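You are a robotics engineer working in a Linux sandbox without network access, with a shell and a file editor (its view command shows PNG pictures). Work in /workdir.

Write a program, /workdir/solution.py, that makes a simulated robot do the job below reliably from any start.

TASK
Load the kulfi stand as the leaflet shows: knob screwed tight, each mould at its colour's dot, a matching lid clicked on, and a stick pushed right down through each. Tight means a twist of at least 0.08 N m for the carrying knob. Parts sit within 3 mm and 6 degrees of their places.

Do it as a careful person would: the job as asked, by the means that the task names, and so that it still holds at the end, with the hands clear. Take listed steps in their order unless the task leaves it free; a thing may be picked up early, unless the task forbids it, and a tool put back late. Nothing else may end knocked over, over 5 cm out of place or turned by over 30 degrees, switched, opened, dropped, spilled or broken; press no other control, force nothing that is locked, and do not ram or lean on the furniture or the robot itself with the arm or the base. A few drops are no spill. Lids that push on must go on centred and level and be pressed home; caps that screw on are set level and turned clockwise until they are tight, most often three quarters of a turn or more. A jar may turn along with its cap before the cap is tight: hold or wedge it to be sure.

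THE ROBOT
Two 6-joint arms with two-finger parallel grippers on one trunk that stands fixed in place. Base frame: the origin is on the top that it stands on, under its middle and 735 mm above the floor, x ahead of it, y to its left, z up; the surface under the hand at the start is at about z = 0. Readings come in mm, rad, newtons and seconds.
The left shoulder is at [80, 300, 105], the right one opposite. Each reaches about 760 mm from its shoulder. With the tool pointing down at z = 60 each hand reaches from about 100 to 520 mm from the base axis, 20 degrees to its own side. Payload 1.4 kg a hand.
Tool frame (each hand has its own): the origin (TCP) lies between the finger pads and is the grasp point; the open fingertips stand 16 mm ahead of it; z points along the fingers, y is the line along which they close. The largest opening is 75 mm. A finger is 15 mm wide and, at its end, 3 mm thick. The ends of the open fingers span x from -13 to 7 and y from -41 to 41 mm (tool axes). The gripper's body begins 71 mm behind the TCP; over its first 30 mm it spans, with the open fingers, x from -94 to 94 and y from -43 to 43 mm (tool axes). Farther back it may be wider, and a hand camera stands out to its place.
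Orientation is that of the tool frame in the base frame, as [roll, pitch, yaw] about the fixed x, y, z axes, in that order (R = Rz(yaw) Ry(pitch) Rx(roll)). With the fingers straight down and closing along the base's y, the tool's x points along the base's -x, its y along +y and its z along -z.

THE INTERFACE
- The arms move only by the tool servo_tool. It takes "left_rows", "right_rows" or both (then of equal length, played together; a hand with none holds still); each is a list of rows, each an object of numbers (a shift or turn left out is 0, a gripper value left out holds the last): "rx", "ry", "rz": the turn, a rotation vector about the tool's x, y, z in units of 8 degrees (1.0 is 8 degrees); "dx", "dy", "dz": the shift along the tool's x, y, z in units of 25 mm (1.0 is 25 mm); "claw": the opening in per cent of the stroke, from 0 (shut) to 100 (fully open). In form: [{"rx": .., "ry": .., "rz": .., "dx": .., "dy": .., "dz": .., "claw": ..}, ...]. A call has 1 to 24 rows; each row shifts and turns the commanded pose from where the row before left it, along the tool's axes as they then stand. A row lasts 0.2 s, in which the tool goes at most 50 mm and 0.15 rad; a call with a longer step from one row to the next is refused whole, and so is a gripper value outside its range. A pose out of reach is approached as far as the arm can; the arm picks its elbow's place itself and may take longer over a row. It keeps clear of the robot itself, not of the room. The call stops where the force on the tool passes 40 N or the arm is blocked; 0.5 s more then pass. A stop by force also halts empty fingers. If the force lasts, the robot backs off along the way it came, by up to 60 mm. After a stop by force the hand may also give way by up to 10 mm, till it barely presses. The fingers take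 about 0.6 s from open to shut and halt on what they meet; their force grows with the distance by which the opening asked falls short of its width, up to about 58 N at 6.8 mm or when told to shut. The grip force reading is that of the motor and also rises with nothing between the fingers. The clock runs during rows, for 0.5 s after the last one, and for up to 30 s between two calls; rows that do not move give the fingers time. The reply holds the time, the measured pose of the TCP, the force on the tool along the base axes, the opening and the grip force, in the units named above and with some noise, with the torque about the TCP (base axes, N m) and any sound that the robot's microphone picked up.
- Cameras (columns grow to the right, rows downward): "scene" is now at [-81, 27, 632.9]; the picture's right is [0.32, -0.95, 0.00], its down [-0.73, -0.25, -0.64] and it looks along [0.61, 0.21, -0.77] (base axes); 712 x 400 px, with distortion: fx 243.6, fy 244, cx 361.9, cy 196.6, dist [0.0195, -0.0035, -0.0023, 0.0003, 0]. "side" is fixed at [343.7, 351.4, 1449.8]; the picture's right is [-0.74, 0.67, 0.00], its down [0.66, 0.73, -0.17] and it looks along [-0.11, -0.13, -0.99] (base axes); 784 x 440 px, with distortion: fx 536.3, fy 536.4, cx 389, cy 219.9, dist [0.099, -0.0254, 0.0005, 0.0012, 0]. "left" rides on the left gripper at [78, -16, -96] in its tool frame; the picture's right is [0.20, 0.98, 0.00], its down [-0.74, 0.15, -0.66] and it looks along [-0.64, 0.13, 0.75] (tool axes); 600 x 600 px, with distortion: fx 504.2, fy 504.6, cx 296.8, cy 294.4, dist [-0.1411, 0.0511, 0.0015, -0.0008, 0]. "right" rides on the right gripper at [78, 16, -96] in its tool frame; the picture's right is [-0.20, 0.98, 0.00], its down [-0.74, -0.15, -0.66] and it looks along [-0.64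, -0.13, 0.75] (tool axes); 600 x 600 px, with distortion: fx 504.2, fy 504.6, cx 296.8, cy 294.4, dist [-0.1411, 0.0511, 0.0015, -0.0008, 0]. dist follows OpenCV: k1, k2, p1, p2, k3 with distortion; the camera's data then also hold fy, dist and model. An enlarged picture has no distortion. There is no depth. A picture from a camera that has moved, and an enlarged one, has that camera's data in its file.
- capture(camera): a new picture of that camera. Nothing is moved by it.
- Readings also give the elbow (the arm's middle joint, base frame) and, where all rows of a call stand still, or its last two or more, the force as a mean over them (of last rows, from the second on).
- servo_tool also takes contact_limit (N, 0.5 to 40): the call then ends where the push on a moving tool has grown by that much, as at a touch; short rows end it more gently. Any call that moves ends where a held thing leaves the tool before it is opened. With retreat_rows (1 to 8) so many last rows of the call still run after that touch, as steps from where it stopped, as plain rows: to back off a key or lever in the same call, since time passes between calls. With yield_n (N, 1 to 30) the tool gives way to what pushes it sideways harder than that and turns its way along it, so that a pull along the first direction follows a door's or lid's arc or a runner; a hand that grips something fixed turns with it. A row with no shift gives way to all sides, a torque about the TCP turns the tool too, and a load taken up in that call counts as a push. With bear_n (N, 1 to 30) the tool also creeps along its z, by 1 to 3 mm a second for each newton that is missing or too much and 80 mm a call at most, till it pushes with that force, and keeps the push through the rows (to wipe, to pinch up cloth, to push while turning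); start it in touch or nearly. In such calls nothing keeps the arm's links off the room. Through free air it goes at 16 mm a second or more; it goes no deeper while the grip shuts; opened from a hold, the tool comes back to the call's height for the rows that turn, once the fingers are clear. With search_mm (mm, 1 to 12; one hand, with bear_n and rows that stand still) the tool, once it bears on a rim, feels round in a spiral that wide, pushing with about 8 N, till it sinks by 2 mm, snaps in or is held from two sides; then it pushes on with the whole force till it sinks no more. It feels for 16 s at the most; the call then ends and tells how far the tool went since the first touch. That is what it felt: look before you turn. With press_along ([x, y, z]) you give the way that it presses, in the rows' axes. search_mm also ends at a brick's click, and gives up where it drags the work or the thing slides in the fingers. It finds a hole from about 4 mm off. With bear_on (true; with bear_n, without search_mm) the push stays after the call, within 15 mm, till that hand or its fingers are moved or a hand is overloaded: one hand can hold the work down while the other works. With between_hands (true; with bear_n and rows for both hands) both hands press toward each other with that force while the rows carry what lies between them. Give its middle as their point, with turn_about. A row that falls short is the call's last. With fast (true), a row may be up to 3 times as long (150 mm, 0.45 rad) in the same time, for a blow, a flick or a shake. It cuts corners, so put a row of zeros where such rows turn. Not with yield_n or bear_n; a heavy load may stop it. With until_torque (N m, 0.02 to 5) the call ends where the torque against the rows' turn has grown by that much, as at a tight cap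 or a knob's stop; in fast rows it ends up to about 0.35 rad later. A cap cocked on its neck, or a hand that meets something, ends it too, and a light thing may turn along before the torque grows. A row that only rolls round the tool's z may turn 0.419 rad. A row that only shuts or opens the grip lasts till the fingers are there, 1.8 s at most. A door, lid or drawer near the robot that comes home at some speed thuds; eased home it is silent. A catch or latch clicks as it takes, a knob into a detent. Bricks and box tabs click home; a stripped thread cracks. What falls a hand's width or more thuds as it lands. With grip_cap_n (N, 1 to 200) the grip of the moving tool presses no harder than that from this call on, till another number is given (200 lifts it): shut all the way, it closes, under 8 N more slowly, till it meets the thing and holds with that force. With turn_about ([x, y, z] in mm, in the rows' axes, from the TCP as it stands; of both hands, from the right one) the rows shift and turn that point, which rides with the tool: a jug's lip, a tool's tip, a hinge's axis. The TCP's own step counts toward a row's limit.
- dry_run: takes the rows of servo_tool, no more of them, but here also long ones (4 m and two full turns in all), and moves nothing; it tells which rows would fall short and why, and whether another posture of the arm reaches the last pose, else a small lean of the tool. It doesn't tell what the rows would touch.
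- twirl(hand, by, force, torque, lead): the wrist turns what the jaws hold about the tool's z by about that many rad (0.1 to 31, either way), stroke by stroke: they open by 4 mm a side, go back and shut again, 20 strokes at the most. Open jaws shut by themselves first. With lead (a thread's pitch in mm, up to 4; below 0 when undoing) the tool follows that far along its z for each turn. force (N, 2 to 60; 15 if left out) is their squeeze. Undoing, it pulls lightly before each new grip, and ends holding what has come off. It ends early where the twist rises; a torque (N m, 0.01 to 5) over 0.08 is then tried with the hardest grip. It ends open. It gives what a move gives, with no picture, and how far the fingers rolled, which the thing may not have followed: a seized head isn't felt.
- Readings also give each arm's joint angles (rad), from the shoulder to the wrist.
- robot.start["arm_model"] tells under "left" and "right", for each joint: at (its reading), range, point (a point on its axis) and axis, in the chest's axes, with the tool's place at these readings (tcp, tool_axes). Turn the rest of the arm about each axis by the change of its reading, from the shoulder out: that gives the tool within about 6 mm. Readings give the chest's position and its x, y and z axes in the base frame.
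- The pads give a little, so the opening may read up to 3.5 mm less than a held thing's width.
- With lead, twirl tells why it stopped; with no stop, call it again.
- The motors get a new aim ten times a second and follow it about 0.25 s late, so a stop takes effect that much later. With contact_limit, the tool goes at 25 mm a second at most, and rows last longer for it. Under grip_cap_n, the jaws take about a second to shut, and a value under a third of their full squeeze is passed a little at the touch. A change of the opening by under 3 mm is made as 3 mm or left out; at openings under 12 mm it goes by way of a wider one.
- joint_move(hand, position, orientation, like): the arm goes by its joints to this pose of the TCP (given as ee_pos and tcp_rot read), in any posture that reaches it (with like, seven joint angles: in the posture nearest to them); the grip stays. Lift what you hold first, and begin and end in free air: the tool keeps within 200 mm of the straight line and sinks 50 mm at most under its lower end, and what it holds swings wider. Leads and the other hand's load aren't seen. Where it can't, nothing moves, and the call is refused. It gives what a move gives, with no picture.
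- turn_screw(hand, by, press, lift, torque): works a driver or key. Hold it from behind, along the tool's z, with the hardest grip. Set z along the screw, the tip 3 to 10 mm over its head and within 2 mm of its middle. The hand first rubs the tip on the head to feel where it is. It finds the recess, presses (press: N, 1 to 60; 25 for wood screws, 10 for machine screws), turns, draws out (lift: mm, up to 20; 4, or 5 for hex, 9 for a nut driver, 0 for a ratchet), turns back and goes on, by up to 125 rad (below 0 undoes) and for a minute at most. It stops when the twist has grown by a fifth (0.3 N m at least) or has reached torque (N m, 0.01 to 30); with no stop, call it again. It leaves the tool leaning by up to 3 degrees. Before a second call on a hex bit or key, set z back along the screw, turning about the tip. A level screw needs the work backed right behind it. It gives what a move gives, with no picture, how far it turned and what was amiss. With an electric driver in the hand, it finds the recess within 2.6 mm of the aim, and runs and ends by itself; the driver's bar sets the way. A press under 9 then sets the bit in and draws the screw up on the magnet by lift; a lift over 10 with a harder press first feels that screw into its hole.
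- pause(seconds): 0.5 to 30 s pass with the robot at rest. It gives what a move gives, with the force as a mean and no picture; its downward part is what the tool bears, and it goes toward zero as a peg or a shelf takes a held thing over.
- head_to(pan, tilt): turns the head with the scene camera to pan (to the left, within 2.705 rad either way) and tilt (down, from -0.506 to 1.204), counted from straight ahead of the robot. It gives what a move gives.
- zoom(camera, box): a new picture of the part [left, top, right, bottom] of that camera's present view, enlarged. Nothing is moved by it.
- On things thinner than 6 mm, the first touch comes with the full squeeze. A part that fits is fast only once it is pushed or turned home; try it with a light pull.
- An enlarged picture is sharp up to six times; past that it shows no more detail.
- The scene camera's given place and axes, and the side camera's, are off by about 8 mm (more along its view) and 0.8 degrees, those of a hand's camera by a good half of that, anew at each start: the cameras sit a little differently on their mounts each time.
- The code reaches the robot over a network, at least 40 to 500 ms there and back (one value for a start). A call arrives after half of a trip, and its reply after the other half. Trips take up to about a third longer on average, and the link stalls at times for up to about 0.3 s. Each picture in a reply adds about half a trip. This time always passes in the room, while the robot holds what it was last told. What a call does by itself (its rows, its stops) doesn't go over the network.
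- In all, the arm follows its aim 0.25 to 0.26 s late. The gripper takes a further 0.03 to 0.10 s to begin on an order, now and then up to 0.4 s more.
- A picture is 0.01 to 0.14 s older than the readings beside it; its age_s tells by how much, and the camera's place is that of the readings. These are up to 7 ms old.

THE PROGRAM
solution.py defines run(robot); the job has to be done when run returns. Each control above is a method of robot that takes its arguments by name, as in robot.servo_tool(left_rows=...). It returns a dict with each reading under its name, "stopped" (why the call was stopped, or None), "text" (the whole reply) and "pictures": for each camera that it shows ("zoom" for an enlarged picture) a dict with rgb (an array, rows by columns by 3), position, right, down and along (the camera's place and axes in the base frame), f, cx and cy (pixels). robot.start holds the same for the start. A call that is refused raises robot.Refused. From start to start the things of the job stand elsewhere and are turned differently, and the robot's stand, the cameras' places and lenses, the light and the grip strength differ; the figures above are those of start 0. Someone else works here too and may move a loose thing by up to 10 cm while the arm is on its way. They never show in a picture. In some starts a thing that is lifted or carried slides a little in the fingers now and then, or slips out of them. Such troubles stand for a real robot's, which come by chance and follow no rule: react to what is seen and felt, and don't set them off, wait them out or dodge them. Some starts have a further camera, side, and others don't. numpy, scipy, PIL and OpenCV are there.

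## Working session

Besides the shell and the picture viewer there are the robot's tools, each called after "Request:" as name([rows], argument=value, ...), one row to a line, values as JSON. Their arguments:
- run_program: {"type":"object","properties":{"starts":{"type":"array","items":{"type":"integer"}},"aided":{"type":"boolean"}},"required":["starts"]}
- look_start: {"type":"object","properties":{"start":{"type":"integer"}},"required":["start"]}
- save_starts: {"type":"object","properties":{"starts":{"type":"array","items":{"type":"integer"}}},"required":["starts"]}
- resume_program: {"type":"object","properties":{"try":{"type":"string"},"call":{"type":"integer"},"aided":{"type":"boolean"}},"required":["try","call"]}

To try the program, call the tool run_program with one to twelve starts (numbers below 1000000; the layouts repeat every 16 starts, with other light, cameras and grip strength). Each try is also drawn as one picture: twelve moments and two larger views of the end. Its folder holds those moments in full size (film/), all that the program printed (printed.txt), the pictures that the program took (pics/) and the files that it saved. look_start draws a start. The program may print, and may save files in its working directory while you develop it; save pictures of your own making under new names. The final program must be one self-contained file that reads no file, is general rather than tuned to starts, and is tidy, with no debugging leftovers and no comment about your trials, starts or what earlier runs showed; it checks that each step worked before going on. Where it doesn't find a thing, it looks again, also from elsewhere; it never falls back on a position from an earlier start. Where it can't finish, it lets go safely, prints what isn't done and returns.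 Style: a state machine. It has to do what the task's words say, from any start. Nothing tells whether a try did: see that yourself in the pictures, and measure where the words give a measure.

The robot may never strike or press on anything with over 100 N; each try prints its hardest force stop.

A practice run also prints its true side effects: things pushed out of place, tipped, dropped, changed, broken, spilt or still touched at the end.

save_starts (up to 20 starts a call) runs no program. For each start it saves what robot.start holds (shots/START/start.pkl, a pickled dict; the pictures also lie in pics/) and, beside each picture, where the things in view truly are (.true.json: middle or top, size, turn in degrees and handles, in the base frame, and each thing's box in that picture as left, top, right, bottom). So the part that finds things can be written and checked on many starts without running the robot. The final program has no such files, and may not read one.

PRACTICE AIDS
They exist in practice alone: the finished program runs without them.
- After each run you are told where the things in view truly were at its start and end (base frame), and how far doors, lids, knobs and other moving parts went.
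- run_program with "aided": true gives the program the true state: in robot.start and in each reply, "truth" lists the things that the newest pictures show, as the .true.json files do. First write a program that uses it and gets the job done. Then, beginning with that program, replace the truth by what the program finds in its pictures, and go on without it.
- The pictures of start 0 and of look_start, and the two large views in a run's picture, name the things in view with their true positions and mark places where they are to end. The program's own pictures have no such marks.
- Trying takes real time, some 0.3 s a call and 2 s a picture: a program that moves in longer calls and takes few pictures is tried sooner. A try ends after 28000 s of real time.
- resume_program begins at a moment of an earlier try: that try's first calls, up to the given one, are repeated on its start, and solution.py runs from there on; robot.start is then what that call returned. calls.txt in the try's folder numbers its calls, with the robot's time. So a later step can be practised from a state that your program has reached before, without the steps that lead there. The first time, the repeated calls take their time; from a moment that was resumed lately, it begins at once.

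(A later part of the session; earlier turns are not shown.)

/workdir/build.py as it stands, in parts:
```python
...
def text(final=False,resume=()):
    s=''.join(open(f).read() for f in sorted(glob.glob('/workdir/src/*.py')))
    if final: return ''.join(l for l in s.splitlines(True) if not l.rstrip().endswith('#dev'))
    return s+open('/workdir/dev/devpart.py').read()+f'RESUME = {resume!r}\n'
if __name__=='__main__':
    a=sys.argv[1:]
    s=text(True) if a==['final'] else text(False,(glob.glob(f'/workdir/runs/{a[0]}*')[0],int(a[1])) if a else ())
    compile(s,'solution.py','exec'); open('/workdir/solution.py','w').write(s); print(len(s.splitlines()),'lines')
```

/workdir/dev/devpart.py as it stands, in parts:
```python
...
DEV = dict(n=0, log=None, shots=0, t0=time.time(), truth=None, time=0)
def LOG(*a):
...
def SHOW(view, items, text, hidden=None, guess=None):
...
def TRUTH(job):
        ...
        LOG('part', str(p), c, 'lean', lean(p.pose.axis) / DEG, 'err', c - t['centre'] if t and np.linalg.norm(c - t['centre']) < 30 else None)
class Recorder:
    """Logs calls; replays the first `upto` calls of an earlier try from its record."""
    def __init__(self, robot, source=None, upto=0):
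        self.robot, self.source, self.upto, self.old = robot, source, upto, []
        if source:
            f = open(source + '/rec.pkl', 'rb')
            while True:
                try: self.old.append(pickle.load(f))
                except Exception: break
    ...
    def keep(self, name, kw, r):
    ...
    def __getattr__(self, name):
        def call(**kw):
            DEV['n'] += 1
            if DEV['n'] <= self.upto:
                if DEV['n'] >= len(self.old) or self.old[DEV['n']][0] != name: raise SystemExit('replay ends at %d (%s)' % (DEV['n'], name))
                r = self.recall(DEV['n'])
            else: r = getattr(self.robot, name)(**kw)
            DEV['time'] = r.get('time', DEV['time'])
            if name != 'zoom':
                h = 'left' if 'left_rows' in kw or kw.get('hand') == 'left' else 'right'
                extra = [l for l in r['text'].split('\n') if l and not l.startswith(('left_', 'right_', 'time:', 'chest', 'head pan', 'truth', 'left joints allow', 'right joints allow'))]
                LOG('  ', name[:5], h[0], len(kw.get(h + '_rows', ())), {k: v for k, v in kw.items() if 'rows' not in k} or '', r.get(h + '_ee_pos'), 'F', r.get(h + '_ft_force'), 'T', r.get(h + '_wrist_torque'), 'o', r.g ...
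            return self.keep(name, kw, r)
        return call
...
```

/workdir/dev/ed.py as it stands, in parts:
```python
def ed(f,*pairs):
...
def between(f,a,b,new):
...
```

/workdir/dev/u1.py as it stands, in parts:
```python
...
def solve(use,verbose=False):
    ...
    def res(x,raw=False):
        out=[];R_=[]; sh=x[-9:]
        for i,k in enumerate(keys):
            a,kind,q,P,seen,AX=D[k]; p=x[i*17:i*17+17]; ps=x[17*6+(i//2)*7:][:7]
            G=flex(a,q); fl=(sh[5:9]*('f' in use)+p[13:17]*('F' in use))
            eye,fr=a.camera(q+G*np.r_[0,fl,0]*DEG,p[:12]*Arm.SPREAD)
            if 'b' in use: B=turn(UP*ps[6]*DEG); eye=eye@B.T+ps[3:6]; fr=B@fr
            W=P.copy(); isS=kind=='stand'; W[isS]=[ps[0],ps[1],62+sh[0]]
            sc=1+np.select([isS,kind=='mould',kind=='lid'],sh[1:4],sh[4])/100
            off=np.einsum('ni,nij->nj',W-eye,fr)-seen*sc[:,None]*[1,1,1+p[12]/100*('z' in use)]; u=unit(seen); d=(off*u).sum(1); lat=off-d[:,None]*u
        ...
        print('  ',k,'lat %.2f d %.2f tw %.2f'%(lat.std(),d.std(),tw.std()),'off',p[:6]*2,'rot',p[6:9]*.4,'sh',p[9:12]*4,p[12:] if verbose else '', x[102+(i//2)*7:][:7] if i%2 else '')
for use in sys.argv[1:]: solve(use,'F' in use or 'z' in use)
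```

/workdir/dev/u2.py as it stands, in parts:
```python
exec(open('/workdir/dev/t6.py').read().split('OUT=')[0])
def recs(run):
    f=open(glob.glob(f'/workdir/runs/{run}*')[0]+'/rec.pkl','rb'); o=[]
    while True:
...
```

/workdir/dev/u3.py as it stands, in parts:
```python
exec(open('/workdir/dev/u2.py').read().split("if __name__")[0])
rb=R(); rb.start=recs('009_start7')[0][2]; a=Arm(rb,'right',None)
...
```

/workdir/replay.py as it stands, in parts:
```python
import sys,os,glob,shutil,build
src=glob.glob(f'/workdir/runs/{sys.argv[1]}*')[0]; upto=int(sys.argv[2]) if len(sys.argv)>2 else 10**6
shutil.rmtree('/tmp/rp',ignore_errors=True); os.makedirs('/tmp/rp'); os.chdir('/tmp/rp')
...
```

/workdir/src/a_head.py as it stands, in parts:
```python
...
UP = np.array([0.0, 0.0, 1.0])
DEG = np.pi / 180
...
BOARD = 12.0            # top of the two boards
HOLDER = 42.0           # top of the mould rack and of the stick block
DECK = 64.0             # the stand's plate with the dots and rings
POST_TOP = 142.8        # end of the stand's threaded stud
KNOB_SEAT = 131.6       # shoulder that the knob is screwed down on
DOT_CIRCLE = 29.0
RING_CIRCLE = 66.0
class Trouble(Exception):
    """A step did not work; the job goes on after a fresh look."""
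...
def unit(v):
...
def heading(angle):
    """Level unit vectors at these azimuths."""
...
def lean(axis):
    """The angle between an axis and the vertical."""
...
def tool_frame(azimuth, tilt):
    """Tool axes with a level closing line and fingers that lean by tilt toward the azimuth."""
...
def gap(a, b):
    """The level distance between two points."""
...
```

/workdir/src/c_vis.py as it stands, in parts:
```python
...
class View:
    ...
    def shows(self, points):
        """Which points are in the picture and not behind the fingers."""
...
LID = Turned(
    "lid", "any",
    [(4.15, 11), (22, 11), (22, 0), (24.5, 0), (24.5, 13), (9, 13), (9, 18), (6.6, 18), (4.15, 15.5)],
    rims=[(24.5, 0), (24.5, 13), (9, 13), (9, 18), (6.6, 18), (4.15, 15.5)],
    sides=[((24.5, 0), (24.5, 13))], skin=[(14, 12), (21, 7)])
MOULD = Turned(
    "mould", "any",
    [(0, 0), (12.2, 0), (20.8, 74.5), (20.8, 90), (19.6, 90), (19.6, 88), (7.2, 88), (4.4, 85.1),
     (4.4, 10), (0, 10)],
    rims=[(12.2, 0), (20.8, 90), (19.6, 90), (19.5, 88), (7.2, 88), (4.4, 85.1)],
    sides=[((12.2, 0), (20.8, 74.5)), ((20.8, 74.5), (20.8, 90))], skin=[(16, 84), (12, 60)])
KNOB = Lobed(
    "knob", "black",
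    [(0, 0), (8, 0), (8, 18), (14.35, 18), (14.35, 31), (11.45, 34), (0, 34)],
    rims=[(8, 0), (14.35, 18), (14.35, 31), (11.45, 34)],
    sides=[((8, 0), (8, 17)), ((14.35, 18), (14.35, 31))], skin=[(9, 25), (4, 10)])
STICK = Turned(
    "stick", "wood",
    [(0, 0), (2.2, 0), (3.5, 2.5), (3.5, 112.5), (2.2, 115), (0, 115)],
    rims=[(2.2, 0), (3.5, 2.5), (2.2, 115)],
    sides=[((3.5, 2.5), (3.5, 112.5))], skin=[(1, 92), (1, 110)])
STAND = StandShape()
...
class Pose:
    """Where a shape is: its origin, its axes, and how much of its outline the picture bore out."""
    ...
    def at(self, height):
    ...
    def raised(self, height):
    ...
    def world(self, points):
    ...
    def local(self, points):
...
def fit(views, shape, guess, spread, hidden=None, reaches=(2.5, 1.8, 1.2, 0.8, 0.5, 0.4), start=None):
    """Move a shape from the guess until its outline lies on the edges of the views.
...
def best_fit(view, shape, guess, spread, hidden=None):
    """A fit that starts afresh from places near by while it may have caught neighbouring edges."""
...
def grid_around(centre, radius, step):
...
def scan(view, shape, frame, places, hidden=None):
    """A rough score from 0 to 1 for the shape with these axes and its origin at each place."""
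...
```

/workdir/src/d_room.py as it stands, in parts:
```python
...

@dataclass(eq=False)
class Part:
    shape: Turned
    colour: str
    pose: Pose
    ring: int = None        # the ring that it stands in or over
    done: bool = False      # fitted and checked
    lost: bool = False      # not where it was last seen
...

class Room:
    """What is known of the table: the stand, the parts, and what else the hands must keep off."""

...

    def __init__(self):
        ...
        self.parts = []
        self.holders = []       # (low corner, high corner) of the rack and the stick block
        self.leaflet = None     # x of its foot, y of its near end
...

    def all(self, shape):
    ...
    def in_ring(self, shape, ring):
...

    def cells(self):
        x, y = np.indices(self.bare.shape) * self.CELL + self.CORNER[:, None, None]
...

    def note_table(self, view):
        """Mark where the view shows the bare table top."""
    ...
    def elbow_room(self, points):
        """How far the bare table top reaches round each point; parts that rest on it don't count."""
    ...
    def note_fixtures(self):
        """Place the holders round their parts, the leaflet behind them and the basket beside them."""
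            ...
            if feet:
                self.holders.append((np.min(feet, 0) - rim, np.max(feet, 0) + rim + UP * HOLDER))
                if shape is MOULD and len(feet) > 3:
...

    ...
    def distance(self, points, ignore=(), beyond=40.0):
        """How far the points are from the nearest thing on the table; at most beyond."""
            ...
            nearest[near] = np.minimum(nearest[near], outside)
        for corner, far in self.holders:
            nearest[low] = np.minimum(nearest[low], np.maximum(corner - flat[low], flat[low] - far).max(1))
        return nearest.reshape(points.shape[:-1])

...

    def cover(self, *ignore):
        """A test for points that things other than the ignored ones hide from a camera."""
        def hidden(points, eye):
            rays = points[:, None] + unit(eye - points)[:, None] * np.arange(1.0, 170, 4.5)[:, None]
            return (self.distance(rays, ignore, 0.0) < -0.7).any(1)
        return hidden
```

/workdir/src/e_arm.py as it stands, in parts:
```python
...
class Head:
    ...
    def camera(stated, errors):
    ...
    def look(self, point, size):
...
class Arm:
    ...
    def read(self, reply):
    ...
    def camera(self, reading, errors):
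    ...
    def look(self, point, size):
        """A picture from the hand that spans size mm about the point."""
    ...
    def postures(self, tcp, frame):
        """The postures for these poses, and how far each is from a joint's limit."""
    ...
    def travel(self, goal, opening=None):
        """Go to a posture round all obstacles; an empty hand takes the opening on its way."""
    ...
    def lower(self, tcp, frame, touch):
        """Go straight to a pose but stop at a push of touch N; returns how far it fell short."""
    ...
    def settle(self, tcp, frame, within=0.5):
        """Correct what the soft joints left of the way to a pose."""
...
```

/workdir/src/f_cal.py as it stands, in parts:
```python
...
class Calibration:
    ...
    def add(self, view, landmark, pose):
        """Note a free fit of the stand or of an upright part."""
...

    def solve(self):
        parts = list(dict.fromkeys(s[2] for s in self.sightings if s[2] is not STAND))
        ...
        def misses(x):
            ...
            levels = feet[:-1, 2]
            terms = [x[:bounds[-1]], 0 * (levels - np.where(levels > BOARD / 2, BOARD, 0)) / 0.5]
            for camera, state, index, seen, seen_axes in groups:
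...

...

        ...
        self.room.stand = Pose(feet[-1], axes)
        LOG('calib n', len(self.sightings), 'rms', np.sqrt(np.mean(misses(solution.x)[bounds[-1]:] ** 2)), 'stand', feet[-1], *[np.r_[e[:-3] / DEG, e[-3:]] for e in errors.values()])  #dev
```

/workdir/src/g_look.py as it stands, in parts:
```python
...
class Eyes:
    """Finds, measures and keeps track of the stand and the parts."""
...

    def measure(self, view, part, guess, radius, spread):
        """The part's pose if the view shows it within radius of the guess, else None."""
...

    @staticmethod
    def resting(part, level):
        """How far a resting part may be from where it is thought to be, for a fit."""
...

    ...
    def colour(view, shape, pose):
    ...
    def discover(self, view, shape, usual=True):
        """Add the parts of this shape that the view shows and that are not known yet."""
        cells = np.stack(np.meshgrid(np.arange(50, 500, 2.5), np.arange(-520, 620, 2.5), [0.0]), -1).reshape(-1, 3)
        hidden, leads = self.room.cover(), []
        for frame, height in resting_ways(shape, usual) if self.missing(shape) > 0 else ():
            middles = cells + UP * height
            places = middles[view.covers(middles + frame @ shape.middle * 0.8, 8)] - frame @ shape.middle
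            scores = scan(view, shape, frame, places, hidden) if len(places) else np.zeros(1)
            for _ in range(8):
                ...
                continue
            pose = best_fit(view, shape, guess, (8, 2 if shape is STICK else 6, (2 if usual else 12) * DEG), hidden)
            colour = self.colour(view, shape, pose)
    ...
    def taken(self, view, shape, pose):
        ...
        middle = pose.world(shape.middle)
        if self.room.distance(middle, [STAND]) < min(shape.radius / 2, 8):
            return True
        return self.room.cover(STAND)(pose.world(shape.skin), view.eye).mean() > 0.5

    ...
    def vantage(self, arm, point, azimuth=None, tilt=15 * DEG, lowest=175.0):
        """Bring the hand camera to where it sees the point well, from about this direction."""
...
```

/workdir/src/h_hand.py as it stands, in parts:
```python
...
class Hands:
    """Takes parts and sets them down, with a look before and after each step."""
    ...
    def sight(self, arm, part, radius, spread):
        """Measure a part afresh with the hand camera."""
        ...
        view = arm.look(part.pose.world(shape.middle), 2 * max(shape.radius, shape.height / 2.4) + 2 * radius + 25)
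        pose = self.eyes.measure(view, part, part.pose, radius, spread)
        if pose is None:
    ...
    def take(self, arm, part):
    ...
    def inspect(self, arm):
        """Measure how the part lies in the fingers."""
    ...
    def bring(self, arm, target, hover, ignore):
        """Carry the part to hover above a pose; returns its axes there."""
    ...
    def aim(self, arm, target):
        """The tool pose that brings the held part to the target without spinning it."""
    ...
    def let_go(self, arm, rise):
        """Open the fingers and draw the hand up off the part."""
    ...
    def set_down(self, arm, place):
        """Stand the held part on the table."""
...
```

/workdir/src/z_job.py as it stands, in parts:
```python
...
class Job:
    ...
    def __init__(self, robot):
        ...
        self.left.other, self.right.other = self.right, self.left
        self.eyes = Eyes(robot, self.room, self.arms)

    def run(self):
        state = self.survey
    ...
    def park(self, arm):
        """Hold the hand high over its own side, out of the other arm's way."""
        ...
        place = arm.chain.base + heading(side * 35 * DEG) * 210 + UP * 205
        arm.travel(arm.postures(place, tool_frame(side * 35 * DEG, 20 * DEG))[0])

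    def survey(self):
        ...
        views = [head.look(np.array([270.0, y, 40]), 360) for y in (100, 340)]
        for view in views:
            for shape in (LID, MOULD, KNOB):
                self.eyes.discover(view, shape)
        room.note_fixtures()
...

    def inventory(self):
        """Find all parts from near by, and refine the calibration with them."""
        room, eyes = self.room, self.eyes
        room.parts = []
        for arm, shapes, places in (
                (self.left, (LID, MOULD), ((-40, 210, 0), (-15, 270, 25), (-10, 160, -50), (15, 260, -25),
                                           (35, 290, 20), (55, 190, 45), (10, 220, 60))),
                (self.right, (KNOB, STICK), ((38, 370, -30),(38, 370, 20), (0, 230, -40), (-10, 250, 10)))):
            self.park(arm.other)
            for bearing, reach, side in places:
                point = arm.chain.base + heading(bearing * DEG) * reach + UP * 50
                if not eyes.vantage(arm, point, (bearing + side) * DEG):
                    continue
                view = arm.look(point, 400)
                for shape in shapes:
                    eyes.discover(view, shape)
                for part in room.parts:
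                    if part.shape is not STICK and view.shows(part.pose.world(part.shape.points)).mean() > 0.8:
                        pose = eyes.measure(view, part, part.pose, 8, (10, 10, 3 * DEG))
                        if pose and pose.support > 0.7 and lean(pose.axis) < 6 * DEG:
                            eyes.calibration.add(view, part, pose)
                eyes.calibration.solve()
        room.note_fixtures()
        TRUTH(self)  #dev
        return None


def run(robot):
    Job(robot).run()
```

View /tmp/a.png

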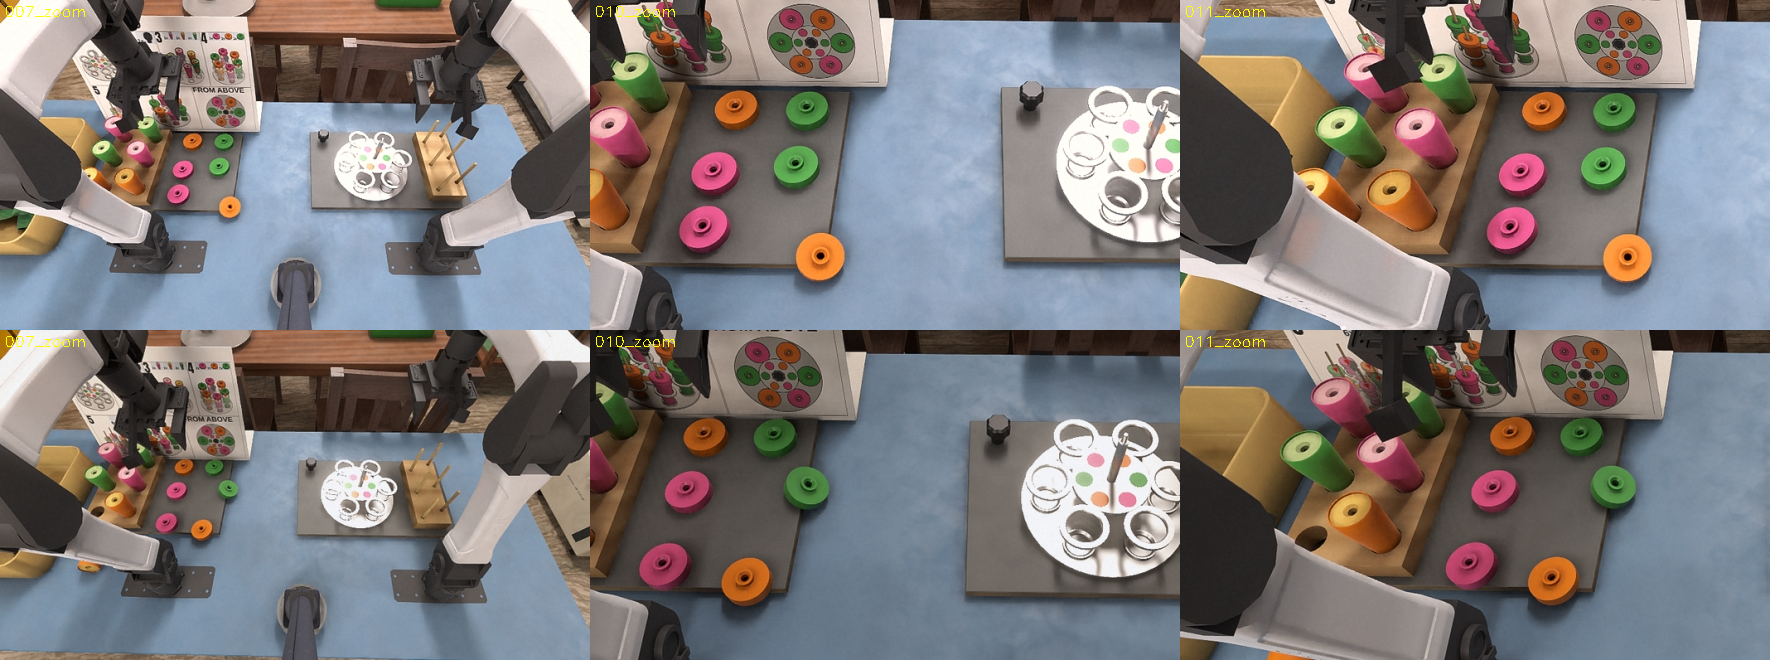

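```bash
cd /workdir && python3 - <<'E'
import sys; sys.path.insert(0,'/workdir/dev')
from ed import *
ed('src/f_cal.py','0 * (levels - np.where(levels > BOARD / 2, BOARD, 0)) / 0.5]','(levels - np.where(levels > BOARD / 2, BOARD, 0)) / level_spread]','def solve(self):','def solve(self, level_spread=20.0):\n        """level_spread is how closely the parts are held to the height of the table or a board."""',
"*[np.r_[e[:-3] / DEG, e[-3:]] for e in errors.values()])","*[np.r_[e[:-3] / DEG, e[-3:]] for e in errors.values()], 'levels', feet[:-1, 2])")
ed('src/d_room.py','''    def cells(self):''','''    def seat(self, shape, ring):
        """Where a part of this shape belongs."""
        if shape is KNOB:
            return Pose(self.stand.at(KNOB_SEAT - DECK), self.stand.frame)
        if shape is MOULD:
            return Pose(self.stand.world(STAND.rings[ring] + UP * (MOULD_SEAT - DECK)), self.stand.frame)
        below = self.in_ring(MOULD, ring).pose if shape is LID else self.in_ring(LID, ring).pose
        return Pose(below.at(LID_SEAT if shape is LID else STICK_SEAT - LID_SEAT), below.frame)

    def cells(self):''',
'''    def cover(self, *ignore):
        """A test for points that things other than the ignored ones hide from a camera."""
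        def hidden(points, eye):
            rays = points[:, None] + unit(eye - points)[:, None] * np.arange(1.0, 170, 4.5)[:, None]
            return (self.distance(rays, ignore, 0.0) < -0.7).any(1)''','''    def cover(self, *ignore, below=-np.inf):
        """A test for points that are too low, or that things other than the ignored ones hide."""
        def hidden(points, eye):
            rays = points[:, None] + unit(eye - points)[:, None] * np.arange(1.0, 170, 4.5)[:, None]
            return (self.distance(rays, ignore, 0.0) < -0.7).any(1) | (points[:, 2] < below)''')
ed('src/a_head.py','DOT_CIRCLE =','''MOULD_SEAT = 19.0       # foot of a mould in the stand
LID_SEAT = 79.0         # a lid's lower edge over the foot of its mould
STICK_SEAT = 15.0       # a stick's lower end over the foot of its mould
DOT_CIRCLE =''')
between('src/g_look.py','    def measure(','    @staticmethod\n    def resting','''    def check_stand(self, arm, point):
        """Measure the stand afresh from where the hand is now."""
        room = self.room
        view = arm.look(point, 170)
        pose = fit([view], STAND, room.stand, (3, 2, 0.7 * DEG), room.cover(STAND))
        SHOW(view, [(STAND, pose)], 'check stand', room.cover(STAND), room.stand)  #dev
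        if pose.support < 0.4:
            raise Trouble("the stand is not where it was")
        room.stand = pose

    def cover(self, shape, pose, *ignore):
        """What hides a part; one that stands as high as the boards may be in a holder."""
        racked = shape in (MOULD, STICK) and abs(pose.origin[2] - BOARD) < 6 and lean(pose.axis) < 10 * DEG
        return self.room.cover(*ignore, below=HOLDER if racked else -np.inf)

    def measure(self, view, part, radius, spread):
        """The part's pose if the view shows it within radius of where it should be, else None."""
        guess = part.pose
        hidden = self.cover(part.shape, guess, part)
        places = grid_around(guess.origin, radius, 2.0)
        scores = scan(view, part.shape, guess.frame, places, hidden)
        starts = [guess] + [Pose(places[scores.argmax()], guess.frame)] * bool(scores.max() > 0.1)
        pose = None
        for start in starts:
            if pose is None or (pose.support < 0.85 and gap(start.origin, pose.origin) > 1.5):
                found = best_fit(view, part.shape, start, spread, hidden)
                pose = max(pose or found, found, key=lambda p: p.support)
        good = pose.support > 0.5 and self.colour(view, part.shape, pose) == part.colour
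        SHOW(view, [(part.shape, pose)], f'{part} {good}', hidden, guess)  #dev
        return pose if good else None

    def in_sight(self, view, part):
        points = part.pose.world(part.shape.hull)
        points = points[part.pose.local(points)[:, 2] > part.shape.height - 30]
        return (view.shows(points) & ~self.room.cover(part)(points, view.eye)).mean() > 0.85

    def review(self, view, shapes, radius):
        """Measure the loose parts that the view should show, and return those that it does."""
        seen = []
        for part in self.room.parts:
            if part.shape in shapes and part.ring is None and not part.lost and self.in_sight(view, part):
                pose = self.measure(view, part, radius, self.resting(part, 10))
                part.lost = pose is None
                if pose:
                    part.pose = pose
                    seen.append(part)
        return seen

''')
ed('src/g_look.py','''        hidden, leads = self.room.cover(), []
''','''        leads = []
''','''            scores = scan(view, shape, frame, places, hidden) if''','''            hidden = self.cover(shape, Pose(UP * height - frame @ shape.middle, frame))
            scores = scan(view, shape, frame, places, hidden) if''',
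'''            pose = best_fit(view, shape, guess, (8, 2 if shape is STICK else 6, (2 if usual else 12) * DEG), hidden)''',
'''            hidden = self.cover(shape, guess)
            pose = best_fit(view, shape, guess, (8, 2 if shape is STICK else 6, (2 if usual else 12) * DEG), hidden)''',
'''        if self.room.distance(middle, [STAND]) < min(shape.radius / 2, 8):
            return True
        return self.room.cover(STAND)(pose''','''        if self.room.distance(middle, self.room.holders) < 8:
            return True
        return self.room.cover()(pose''')
ed('src/d_room.py','''        for corner, far in self.holders:
            nearest[low] = np.minimum(nearest[low], np.maximum(corner - flat[low], flat[low] - far).max(1))''','''        for box in self.holders:
            if box not in ignore:
                nearest[low] = np.minimum(nearest[low], np.maximum(box.low - flat[low], flat[low] - box.high).max(1))''',
'''self.holders.append((np.min(feet, 0) - rim, np.max(feet, 0) + rim + UP * HOLDER))''','''self.holders.append(Box(np.min(feet, 0) - rim, np.max(feet, 0) + rim + UP * HOLDER))''',
'''# (low corner, high corner) of the rack and the stick block''','''# the mould rack and the stick block''',
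'''class Room:''','''@dataclass(eq=False)
class Box:
    low: np.ndarray
    high: np.ndarray


class Room:''')
ed('src/h_hand.py','self.eyes.measure(view, part, part.pose, radius, spread)','self.eyes.measure(view, part, radius, spread)')
ed('src/z_job.py','''        self.eyes = Eyes(robot, self.room, self.arms)
''','''        self.eyes = Eyes(robot, self.room, self.arms)
        self.hands = Hands(self.room, self.eyes)
''','''        arm.travel(arm.postures(place, tool_frame(side * 35 * DEG, 20 * DEG))[0])''','''        if np.linalg.norm(arm.pose[0] - place) > 20:
            arm.travel(arm.postures(place, tool_frame(side * 35 * DEG, 20 * DEG))[0])''',
'''        for view in views:
''','''        for view in views:
            room.note_table(view)
''')
between('src/z_job.py','    def inventory(','def run(robot)','''    def inventory(self):
        """Find all parts from near by, and refine the calibration with them."""
        room, eyes = self.room, self.eyes
        for arm, shapes, places in (
                (self.left, (LID, MOULD), ((-40, 210, 0), (-15, 270, 25), (-10, 160, -50), (15, 260, -25),
                                           (35, 290, 20), (55, 190, 45), (10, 220, 60))),
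                (self.right, (KNOB, STICK), ((38, 370, -30), (38, 370, 20), (0, 230, -40), (-10, 250, 10)))):
            self.park(arm.other)
            for bearing, reach, side in places:
                point = arm.chain.base + heading(bearing * DEG) * reach + UP * 50
                if not eyes.vantage(arm, point, (bearing + side) * DEG):
                    continue
                view = arm.look(point, 400)
                for part in eyes.review(view, shapes, 25):
                    if part.shape is not STICK and part.pose.support > 0.65 and lean(part.pose.axis) < 6 * DEG:
                        eyes.calibration.add(view, part, part.pose)
                eyes.calibration.solve()
                view.eye, view.frame = arm.camera(arm.reading, arm.errors)
                for shape in shapes:
                    eyes.discover(view, shape)
                    if shape in (LID, MOULD):
                        eyes.discover(view, shape, usual=False)
            FINGERS(arm)  #dev
        eyes.calibration.solve(0.7)
        room.note_fixtures()
        TRUTH(self)  #dev
        return self.knob

    def spare(self, shape, colour):
        """The part of this kind to be fitted next."""
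        loose = [part for part in self.room.all(shape) if part.colour == colour and not part.done and not part.lost]
        if not loose:
            raise Trouble(f"no {colour} {shape.name} is in sight")
        return min(loose, key=lambda part: gap(part.pose.origin, self.right.chain.base))

    def free_spot(self):
        """A bare spot of the table that both hands reach."""
        places = grid_around(np.array([220.0, 20, 0]), 130, 10)
        reach = np.max([np.linalg.norm(places - arm.chain.base, axis=1) for arm in self.arms], 0)
        free = np.minimum(self.room.elbow_room(places), self.room.distance(places + 10 * UP, beyond=80.0) - 15)
        return places[np.argmax(4 * np.minimum(free, 55) - np.maximum(reach, 340) - 0.2 * np.abs(places[:, 0] - 210))]

    def fetch(self, part):
        """Get the part into the right hand, by way of the left one if it is too far off."""
        if gap(part.pose.origin, self.right.chain.base) > 430 or lean(part.pose.axis) > 50 * DEG:
            self.hands.take(self.left, part)
            self.hands.set_down(self.left, self.free_spot())
        self.park(self.left)
        self.hands.take(self.right, part)

    def open_rings(self, shape):
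        """The rings that still lack a part of this shape, the farthest first."""
        rings = [ring for ring in range(6) if not (part := self.room.in_ring(shape, ring)) or not part.done]
        return sorted(rings, key=lambda ring: -gap(self.room.stand.world(STAND.rings[ring]), self.right.chain.base))

    def knob(self):
        arm, hands, room = self.right, self.hands, self.room
        knob = self.spare(KNOB, "black")
        self.fetch(knob)
        hands.bring(arm, room.seat(KNOB, None), POST_TOP - KNOB_SEAT + 5, [])
        self.eyes.check_stand(arm, room.stand.origin)
        seat = room.seat(KNOB, None)
        arm.settle(*hands.aim(arm, seat.raised(POST_TOP - KNOB_SEAT + 3)))
        hands.inspect(arm)
        arm.lower(*hands.aim(arm, seat.raised(4)), touch=8)
        hands.inspect(arm)
        arm.load = None
        for _ in range(4):
            arm.read(self.robot.twirl(hand=arm.hand, by=31, force=25, torque=0.15, lead=1.0))
            hands.sight(arm, knob, 4, (3, 6, 3 * DEG))
            if knob.pose.origin[2] < KNOB_SEAT + 1:
                break
        arm.load = knob
        hands.let_go(arm, 0)
        knob.done = True
        return self.mould

    def mould(self):
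        arm, hands, room = self.right, self.hands, self.room
        ring = self.open_rings(MOULD)[0]
        mould = self.spare(MOULD, STAND.COLOURS[ring])
        self.fetch(mould)
        hover = DECK + 8 - MOULD_SEAT
        hands.bring(arm, room.seat(MOULD, ring), hover, [])
        self.eyes.check_stand(arm, room.stand.world(STAND.rings[ring] * 0.7))
        seat = room.seat(MOULD, ring)
        arm.settle(*hands.aim(arm, seat.raised(hover - 4)), within=1)
        arm.lower(*hands.aim(arm, seat.raised(12)), touch=12)
        arm.settle(*hands.aim(arm, seat.raised(12)), within=0.8)
        LOG('short', arm.lower(*hands.aim(arm, seat.raised(-4)), touch=10))  #dev
        hands.let_go(arm, 35)
        mould.ring = ring
        hands.sight(arm, mould, 4, (3, 5, 2 * DEG))
        LOG('seated', seat.local(mould.pose.origin), seat.local(mould.pose.at(90)))  #dev
        mould.done = True
        return self.mould if self.open_rings(MOULD) else None


''')
ed('dev/devpart.py','class Recorder:','''def FINGERS(arm):
    tcp, frame = arm.pose
    for s in (-1, 1): arm.look(tcp + frame @ [0, s * 38, 10], 30)
    arm.look(tcp, 110)
class Recorder:''',
'''            return self.keep(name, kw, r)''','''            for t in r.get('truth') or ():
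                key = (t['name'], tuple(t['centre']), t.get('tilt'))
                if key not in DEV.setdefault('known', set()) and DEV['n'] > 12: LOG('     truth', *key)
                DEV['known'].add(key)
            return self.keep(name, kw, r)''')
E
python3 build.py && python3 replay.py 009_start1/../009_start1 54 2>&1 | tail -3; python3 - <<'E'
import re
s=open('/workdir/replay.py').read()
s=s.replace("src=glob.glob(f'/workdir/runs/{sys.argv[1]}*')[0]","src=sorted(glob.glob(f'/workdir/runs/{sys.argv[1]}*'))[0]")
open('/workdir/replay.py','w').write(s)
s=open('/workdir/build.py').read().replace("glob.glob(f'/workdir/runs/{a[0]}*')[0]","sorted(glob.glob(f'/workdir/runs/{a[0]}*'))[0]"); open('/workdir/build.py','w').write(s)
s=open('/workdir/dev/u2.py').read().replace("glob.glob(f'/workdir/runs/{run}*')[0]","sorted(glob.glob(f'/workdir/runs/{run}*'))[0]"); open('/workdir/dev/u2.py','w').write(s)
E
python3 replay.py 009_start1; grep -v servo /tmp/rp/log.txt | cut -c1-230 | tail -50
```

```text
1542 lines
replay ends at 44 (zoom)
33|54 see discover mould orange 0.30 False sup 0.37 [496.32   3.2    2.02] lean 1.41 d [-2.26  0.96  2.01]
33|54 see discover mould orange 0.29 False sup 0.38 [413.91 135.98  -0.85] lean 2.97 d [ 0.8   1.23 -0.91]
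33|54 see discover mould orange 0.29 False sup 0.4 [466.31 119.31   1.01] lean 0.61 d [-1.45  1.41  1.01]
33|54 see discover mould pink 0.28 False sup 0.38 [392.85 216.75  -0.37] lean 0.37 d [ 0.26 -0.48 -0.38]
33|54 see discover mould orange 0.47 False sup 0.55 [477.56 -80.64  21.97] lean 87.8 d [ 2.63 -1.75  1.7 ]
33|54 see discover mould orange 0.44 True sup 0.62 [ 451.94 -232.55   14.06] lean 82.48 d [-0.67  0.63 -2.05]
33|54 see discover mould orange 0.41 False sup 0.54 [ 452.91 -159.67   17.01] lean 83.28 d [ 0.51 -0.2   0.27]
33|54 see discover mould orange 0.39 False sup 0.49 [ 470.08 -107.32   17.76] lean 85.65 d [ 0.27 -0.18 -0.83]
33|54 see discover mould orange 0.39 False sup 0.53 [404.78 185.69  18.97] lean 86.15 d [-0.28  3.73 -0.01]
33|54 see discover mould pink 0.36 False sup 0.35 [506.13 150.37  21.05] lean 87.4 d [-0.88 -0.72  1.1 ]
33|54 see discover mould orange 0.35 False sup 0.52 [ 458.1  -277.49   16.89] lean 85.42 d [-1.11  0.08 -1.51]
33|54 see discover mould orange 0.35 False sup 0.51 [491.76  38.94  22.16] lean 90.94 d [ 5.09 -2.38 -0.57]
33|54 see discover mould orange 0.35 False sup 0.36 [428.19 299.14  17.98] lean 84.28 d [0.09 2.86 0.46]
33|54 see discover mould orange 0.35 False sup 0.44 [430.16 173.81  21.08] lean 88.5 d [-1.29  0.84  0.25]
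33|54 see discover mould orange 0.34 False sup 0.52 [ 465.75 -170.23   15.89] lean 80.93 d [ 0.92 -0.1   0.98]
33|54 see discover mould pink 0.34 False sup 0.47 [527.37 249.08  16.95] lean 84.1 d [-0.27 -0.71 -0.42]
33|54 see discover mould orange 0.33 False sup 0.38 [393.77 187.78  18.6 ] lean 86.62 d [-1.94 -0.49 -0.75]
33|54 see discover mould orange 0.33 False sup 0.38 [458.28 -67.87  18.88] lean 84.59 d [ 2.72 -1.31  1.12]
33|54 see discover mould orange 0.32 False sup 0.53 [ 455.12 -161.42   16.08] lean 83.43 d [-4.83  3.1  -0.77]
33|54 see discover mould green 0.32 False sup 0.17 [368.34 139.22  16.14] lean 81.41 d [-0.96  2.56  0.85]
33|54 see discover mould orange 0.31 False sup 0.33 [530.52 211.01  22.25] lean 88.69 d [6.07 0.15 1.28]
33|54 see discover mould pink 0.31 False sup 0.52 [408.7  192.38  17.11] lean 83.48 d [-0.3   2.71  0.22]
33|54 see discover mould orange 0.31 False sup 0.29 [503.18 196.91  18.93] lean 84.19 d [1.65 2.8  1.48]
33|54 see discover mould orange 0.31 False sup 0.43 [464.78  44.53  18.4 ] lean 84.69 d [ 1.09 -2.12  0.57]
33|54 see discover mould None 0.31 False sup 0.52 [465.29 262.18   9.38] lean 75.05 d [-1.31  0.28 -1.01]
35|59 see orange lid True sup 0.94 [382.55 326.18  10.4 ] lean 1.62 d [ 0.67 -7.85  7.6 ]
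35|59 see pink lid True sup 0.9 [302.36 327.9   13.15] lean 1.23 d [ 7.4  -2.09  0.37]
35|59 see green lid True sup 0.92 [378.58 240.38   9.54] lean 0.85 d [-2.11  0.02 -0.69]
35|59 calib n 14 rms 0.67 stand [ 275.22 -152.21   64.  ] [-3.37  0.29  0.08 -3.34  1.1   0.72 -0.13  0.15  0.2  -5.24 -3.12  5.23] [-2.33 -0.34  0.62  3.35 -1.4   1.25 -0.08 -0.18 -0.31  0.13  3.27 -2.13] [-0.48  0.14  0.75 -2.57
35|59 see discover mould green 0.51 True sup 0.79 [397.21 433.29   0.75] lean 0.18 d [-0.16  0.74  0.75]
37|64 see orange lid True sup 0.95 [382.97 322.72   6.18] lean 0.57 d [ 0.02 -2.34 -3.96]
37|64 see pink lid True sup 0.86 [303.   325.83   8.83] lean 0.66 d [ 0.23 -0.99 -4.12]
37|64 see green lid True sup 0.94 [378.67 238.15   5.66] lean 1.17 d [-0.52 -1.39 -4.3 ]
37|64 see pink mould True sup 0.85 [384.51 492.14   9.89] lean 1.29 d [10.75 -8.07 -0.62]
37|64 see pink mould True sup 0.75 [306.85 416.71  10.05] lean 1.8 d [10.03 -4.51 -2.55]
37|64 calib n 19 rms 0.76 stand [ 275.55 -153.31   64.  ] [-2.97  0.56 -0.48 -3.16  0.45  0.42 -0.04  0.28  0.36 -5.19 -4.21  5.48] [-2.56 -0.4   0.66  3.37 -1.42  1.38 -0.07 -0.14 -0.29  0.19  3.18 -2.1 ] [-0.47  0.19  0.79 -2.22
39|69 see green mould True sup 0.76 [310.3  494.55  11.51] lean 1.65 d [13.3  -4.19 -1.01]
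39|69 see pink mould True sup 0.8 [307.83 415.97  10.37] lean 1.42 d [-0.71  2.23 -0.79]
39|69 see green mould True sup 0.66 [386.65 413.78   5.87] lean 0.96 d [-10.08 -19.01   5.11]
39|69 calib n 22 rms 0.77 stand [ 275.41 -152.32   64.  ] [-2.95  0.53 -0.44 -3.17  0.45  0.37 -0.08  0.27  0.34 -4.12 -3.91  4.98] [-2.38 -0.32  0.61  3.34 -1.39  1.2  -0.08 -0.19 -0.32  0.11  3.3  -2.14] [-0.47  0.17  0.8  -2.33
41|74 see green mould True sup 0.81 [311.94 498.56   8.03] lean 1.56 d [ 1.66  3.47 -3.76]
41|74 see orange mould True sup 0.68 [232.07 417.89  10.97] lean 2.0 d [ 9.96 -5.17  1.84]
41|74 calib n 24 rms 0.79 stand [ 275.44 -152.37   64.  ] [-2.96  0.83 -0.82 -2.94  0.48  0.4  -0.17  0.19  0.25 -3.89 -3.49  4.41] [-2.4  -0.32  0.61  3.34 -1.39  1.2  -0.08 -0.19 -0.32  0.11  3.3  -2.14] [-0.47  0.17  0.8  -2.29
43|78 see orange lid True sup 0.93 [382.08 322.07   9.73] lean 1.01 d [-0.51 -0.57 -1.54]
43|78 see pink lid True sup 0.88 [302.46 324.89  12.51] lean 0.83 d [-0.75 -0.6  -0.76]
43|78 see green mould True sup 0.8 [313.17 498.95  11.19] lean 0.53 d [ 1.22  2.49 -0.21]
43|78 see pink mould True sup 0.86 [387.02 494.81  10.23] lean 1.07 d [ 0.69  2.55 -1.83]
43|78 see pink mould True sup 0.72 [307.33 414.72  13.27] lean 0.74 d [-1.1  -0.51  0.9 ]
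43|78 see green mould True sup 0.85 [386.29 415.3    7.86] lean 0.85 d [-0.01  1.03  0.55]
43|78 calib n 30 rms 0.82 stand [ 275.45 -152.79   64.  ] [-2.95  0.86 -0.84 -2.99  0.52  0.47  0.    0.08  0.15 -4.5  -3.27  4.01] [-2.46 -0.36  0.64  3.36 -1.4   1.28 -0.08 -0.17 -0.3   0.15  3.25 -2.12] [-0.47  0.18  0.8  -2.3 replay ends at 44 (zoom)
```

```bash
cd /workdir && python3 - <<'E'
s=open('dev/u1.py').read()
s=s.replace("            W=P.copy()","            if 'a' in use: eye=eye+p[13:16]*[8,8,2]\n            W=P.copy()").replace("p[13:17]*('F' in use)","0").replace("'F' in use or","'a' in use or")
s=s.replace("sc=1+np.select","sc=1+np.select")
open('dev/u1b.py','w').write(s)
E
python3 dev/u1b.py a af; python3 - <<'E'
import pickle,numpy as np
for s in (7,12,1):
    r=pickle.load(open(f'/workdir/runs/009_start{s}/rec.pkl','rb'))[2]
    print(s,r['chest position'],r['chest axes'],r['arm_model']['left']['point'][0],r['arm_model']['right']['point'][0],r['pictures']['scene']['position'],r['left_ee_pos'],r['right_ee_pos'])
E
```

```text
7 left 22
7 right 8
12 left 19
12 right 8
1 left 15
1 right 8
a cost 182.5 shared [2.75 1.98 1.56 0.13 1.   0.   0.   0.   0.  ]
   (7, 'left') lat 0.36 d 0.93 tw 0.52 off [ 0.06  0.89 -0.58  3.15 -0.27  2.29] rot [-0.77  0.63  0.39] sh [ 1.59 -3.14 -2.54] [-0.    1.48 -0.04 -0.18  0.  ] 
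   (7, 'right') lat 0.28 d 0.57 tw 0.17 off [ 1.51 -0.06 -0.51  0.89 -1.67  0.39] rot [-0.38 -0.29 -0.28] sh [ 1.82  0.33 -4.39] [-0.    0.41 -0.52 -0.54  0.  ] [ 282.7  -193.09   30.54    0.      0.     -0.      0.  ]
   (12, 'left') lat 0.34 d 0.93 tw 0.39 off [-0.43  0.62  0.39  2.06  0.67  0.62] rot [-0.5   0.71  0.54] sh [-6.13 -1.42  6.98] [0.   1.29 0.   0.05 0.  ] 
   (12, 'right') lat 0.33 d 0.43 tw 0.12 off [ 0.75 -0.04 -0.1   3.81 -0.21  1.54] rot [-0.51 -0.27 -0.28] sh [ 1.96 -0.94  0.46] [-0.    1.83 -0.42 -1.33  0.  ] [ 281.8  -192.47   30.36   -0.      0.     -0.      0.  ]
   (1, 'left') lat 0.60 d 2.17 tw 0.28 off [-0.25  0.72 -1.22 -2.63  0.46  0.2 ] rot [-0.17  0.17  0.26] sh [-3.08 -3.82  3.89] [ 0.   -1.86 -0.19 -0.92  0.  ] 
   (1, 'right') lat 0.42 d 0.54 tw 0.14 off [ 0.76 -0.23  0.02  3.84 -1.38  0.6 ] rot [-0.09 -0.26 -0.42] sh [ 0.7   3.41 -2.4 ] [-0.    1.74 -0.2  -0.39 -0.  ] [ 281.04 -142.57   30.34    0.      0.     -0.      0.  ]
af cost 153.3 shared [ 2.76  1.44  1.41  0.03 -0.17  0.51 -0.45  0.72  0.89]
   (7, 'left') lat 0.35 d 0.90 tw 0.46 off [ 0.09 -0.32  0.66  2.44 -0.24  2.26] rot [-0.24  0.58  0.36] sh [ 0.07 -2.6  -2.76] [ 0.    1.54 -0.05  0.17  0.  ] 
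   (7, 'right') lat 0.31 d 0.72 tw 0.14 off [ 0.88 -0.47  0.93 -0.22 -1.69  0.89] rot [-0.27 -0.18 -0.21] sh [ 0.7   0.04 -5.31] [ 0.    0.2  -0.07  0.36  0.  ] [ 282.93 -191.33   30.45    0.     -0.     -0.      0.  ]
   (12, 'left') lat 0.29 d 0.73 tw 0.37 off [-0.36 -0.62  1.4   1.56  0.57  0.46] rot [-0.17  0.72  0.56] sh [-6.88 -1.2   7.85] [-0.    1.34  0.03  0.02  0.  ] 
   (12, 'right') lat 0.28 d 0.54 tw 0.10 off [ 0.19 -0.6   1.66  2.57 -0.23  1.95] rot [-0.38 -0.2  -0.23] sh [ 0.73 -1.14 -0.99] [ 0.    1.73  0.07 -0.23  0.  ] [ 282.03 -190.33   30.23   -0.     -0.     -0.      0.  ]
   (1, 'left') lat 0.45 d 2.16 tw 0.28 off [-0.1  -0.58 -0.28 -3.03  0.45  0.1 ] rot [0.14 0.17 0.26] sh [-3.26 -3.73  6.18] [ 0.   -1.76 -0.2  -0.77  0.  ] 
   (1, 'right') lat 0.44 d 0.33 tw 0.12 off [ 0.51 -0.58  1.26  2.83 -1.41  0.85] rot [ 0.04 -0.21 -0.39] sh [-0.53  3.3  -3.14] [-0.    1.71  0.03  0.4  -0.  ] [ 282.33 -140.74   30.35    0.      0.      0.     -0.  ]
7 [0.1, 0.1, 105.0] [[1.0, 0.0, 0.0], [0.0, 1.0, 0.0], [0.0, 0.0, 1.0]] [60.0, 300.0, -40.9] [60.0, -300.0, -40.9] [-86.9   3.9 620.8] [307.4, 296.5, 122.2] [307.2, -297.2, 125.9]
12 [-0.1, 0.1, 105.1] [[1.0, 0.0, 0.0], [0.0, 1.0, 0.0], [0.0, 0.0, 1.0]] [60.0, 300.0, -40.9] [60.0, -300.0, -40.9] [-82.9   5.4 625.2] [158.4, 539.3, 119.8] [308.9, -296.8, 124.1]
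1 [-0.1, -0.1, 105.1] [[1.0, 0.0, 0.0], [0.0, 1.0, 0.0], [0.0, 0.0, 1.0]] [60.0, 300.0, -40.9] [60.0, -300.0, -40.9] [-87.7  19.9 622.6] [300.2, 296.5, 145.6] [398.1, -296.6, 120.3]
```

```bash
cd /workdir && python3 - <<'E'
s=open('dev/u1b.py').read()
s=s.replace("            W=P.copy()","""            if 'r' in use: eye=eye+heading(q[:,0])*p[13]*8
            if 'x' in use: eye=eye+[p[13]*8,0,0]
            if 'c' in use: eye=eye+[(p[1:4].sum()*2+G[:,1:4].mean(0)@fl[:3])*3.9,0,0]
            W=P.copy()""").replace("'a' in use or","True or")
open('dev/u1b.py','w').write(s)
E
python3 dev/u1b.py rf xf cf | cut -c1-200 | grep -v "'left'.*xxx"
```

```text
7 left 22
7 right 8
12 left 19
12 right 8
1 left 15
1 right 8
rf cost 699.9 shared [ 4.11 -0.68  0.31  0.32 -0.16  0.13 -2.03  1.2   2.34]
   (7, 'left') lat 2.42 d 2.76 tw 0.36 off [ 0.93  1.21  0.8   2.58 -0.65  1.65] rot [-0.47  1.31  0.84] sh [ 0.03 -6.89 -0.29] [-0.    0.87  0.    0.    0.  ] 
   (7, 'right') lat 0.78 d 0.57 tw 0.11 off [ 0.62 -0.97  2.66  0.1  -1.73  1.7 ] rot [-0.1  -0.02 -0.07] sh [ 0.08 -0.64 -1.86] [ 0.    0.18 -0.    0.    0.  ] [ 279.41 -193.76   31.03    0.      0. 
   (12, 'left') lat 2.02 d 1.65 tw 0.23 off [-0.14  1.24  2.23  0.6   0.62  0.59] rot [-0.09  0.92  1.06] sh [-10.32  -3.45   6.65] [-0.    0.07  0.   -0.    0.  ] 
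   (12, 'right') lat 0.88 d 1.07 tw 0.14 off [-0.99 -1.01  2.23  3.75 -0.39  3.29] rot [-0.04  0.11  0.06] sh [-0.62 -2.83  8.15] [ 0.    1.05 -0.    0.    0.  ] [ 275.06 -193.46   30.45   -0.      0.
   (1, 'left') lat 2.23 d 4.84 tw 0.66 off [-3.9  -0.78 -1.67 -0.51  2.93  3.36] rot [ 1.13 -0.1  -0.39] sh [ 2.84  7.51 22.65] [ 0.   -0.61  0.   -0.    0.  ] 
   (1, 'right') lat 0.49 d 2.94 tw 0.14 off [-0.66  0.85  1.56  2.72 -1.44  1.98] rot [ 0.21 -0.05 -0.21] sh [-3.    2.36 -0.33] [-0.    0.59  0.   -0.   -0.  ] [ 280.54 -138.87   30.34   -0.      0. 
xf cost 157.4 shared [ 2.85  1.6   1.36  0.01  0.02  0.5  -0.53  0.7   0.9 ]
   (7, 'left') lat 0.35 d 0.90 tw 0.48 off [ 0.04 -0.34  0.78  2.41 -0.27  2.22] rot [-0.3   0.58  0.36] sh [ 0.19 -2.62 -2.98] [ 0.    1.53  0.    0.   -0.  ] 
   (7, 'right') lat 0.31 d 0.73 tw 0.14 off [ 0.77 -0.43  0.84 -0.08 -1.7   0.91] rot [-0.26 -0.17 -0.2 ] sh [ 0.81  0.04 -5.81] [-0.    0.13  0.   -0.   -0.  ] [ 282.57 -191.26   30.37   -0.     -0. 
   (12, 'left') lat 0.30 d 0.75 tw 0.36 off [-0.37 -0.61  1.55  1.5   0.62  0.49] rot [-0.12  0.71  0.54] sh [-7.12 -1.08  7.37] [-0.    1.34 -0.    0.   -0.  ] 
   (12, 'right') lat 0.29 d 0.53 tw 0.10 off [ 0.29 -0.58  1.77  2.54 -0.23  1.89] rot [-0.38 -0.21 -0.24] sh [ 0.93 -1.13 -1.13] [-0.    1.76  0.   -0.   -0.  ] [ 282.21 -190.59   30.26    0.     -0.
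   (1, 'left') lat 0.46 d 2.32 tw 0.29 off [-0.2  -0.73 -0.34 -2.82  0.36  0.05] rot [0.09 0.23 0.34] sh [-2.51 -4.35  9.22] [ 0.   -1.77 -0.   -0.   -0.  ] 
   (1, 'right') lat 0.44 d 0.43 tw 0.13 off [ 0.44 -0.45  1.06  2.98 -1.38  0.75] rot [ 0.04 -0.24 -0.43] sh [-0.6   3.49 -3.6 ] [-0.    1.59 -0.   -0.   -0.  ] [ 281.91 -140.62   30.19    0.     -0. 
cf cost 155.1 shared [ 2.28  1.62  1.36  0.04  0.08  0.4  -0.81  0.67  0.88]
   (7, 'left') lat 0.35 d 0.89 tw 0.47 off [ 0.05  0.04  1.04  2.37 -0.3   2.23] rot [-0.5   0.61  0.38] sh [ 0.56 -2.81 -3.71] [ 0.  0. -0. -0. -0.] 
   (7, 'right') lat 0.31 d 0.67 tw 0.14 off [ 0.78 -0.44  1.24 -0.15 -1.7   0.95] rot [-0.26 -0.17 -0.2 ] sh [ 0.89  0.01 -5.7 ] [ 0. -0. -0. -0.  0.] [ 282.46 -191.38   30.41   -0.      0.     -0.   
   (12, 'left') lat 0.31 d 0.78 tw 0.37 off [-0.35 -0.23  1.83  1.44  0.6   0.5 ] rot [-0.29  0.71  0.54] sh [-6.83 -1.18  6.42] [ 0. -0.  0.  0. -0.] 
   (12, 'right') lat 0.29 d 0.49 tw 0.10 off [ 0.31 -0.62  2.21  2.46 -0.24  1.9 ] rot [-0.39 -0.21 -0.23] sh [ 1.05 -1.13 -1.1 ] [-0.  0.  0.  0.  0.] [ 282.06 -190.72   30.29    0.      0.      0.  
   (1, 'left') lat 0.48 d 2.28 tw 0.31 off [-0.14 -0.32 -0.3  -2.7   0.29  0.01] rot [-0.08  0.23  0.36] sh [-2.07 -4.6   9.08] [ 0. -0.  0. -0.  0.] 
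   (1, 'right') lat 0.42 d 0.31 tw 0.13 off [ 0.54 -0.62  1.64  2.89 -1.36  0.67] rot [ 0.04 -0.26 -0.45] sh [-0.42  3.56 -3.64] [ 0.  0.  0. -0.  0.] [ 281.92 -140.85   30.21   -0.     -0.     -0.   
```

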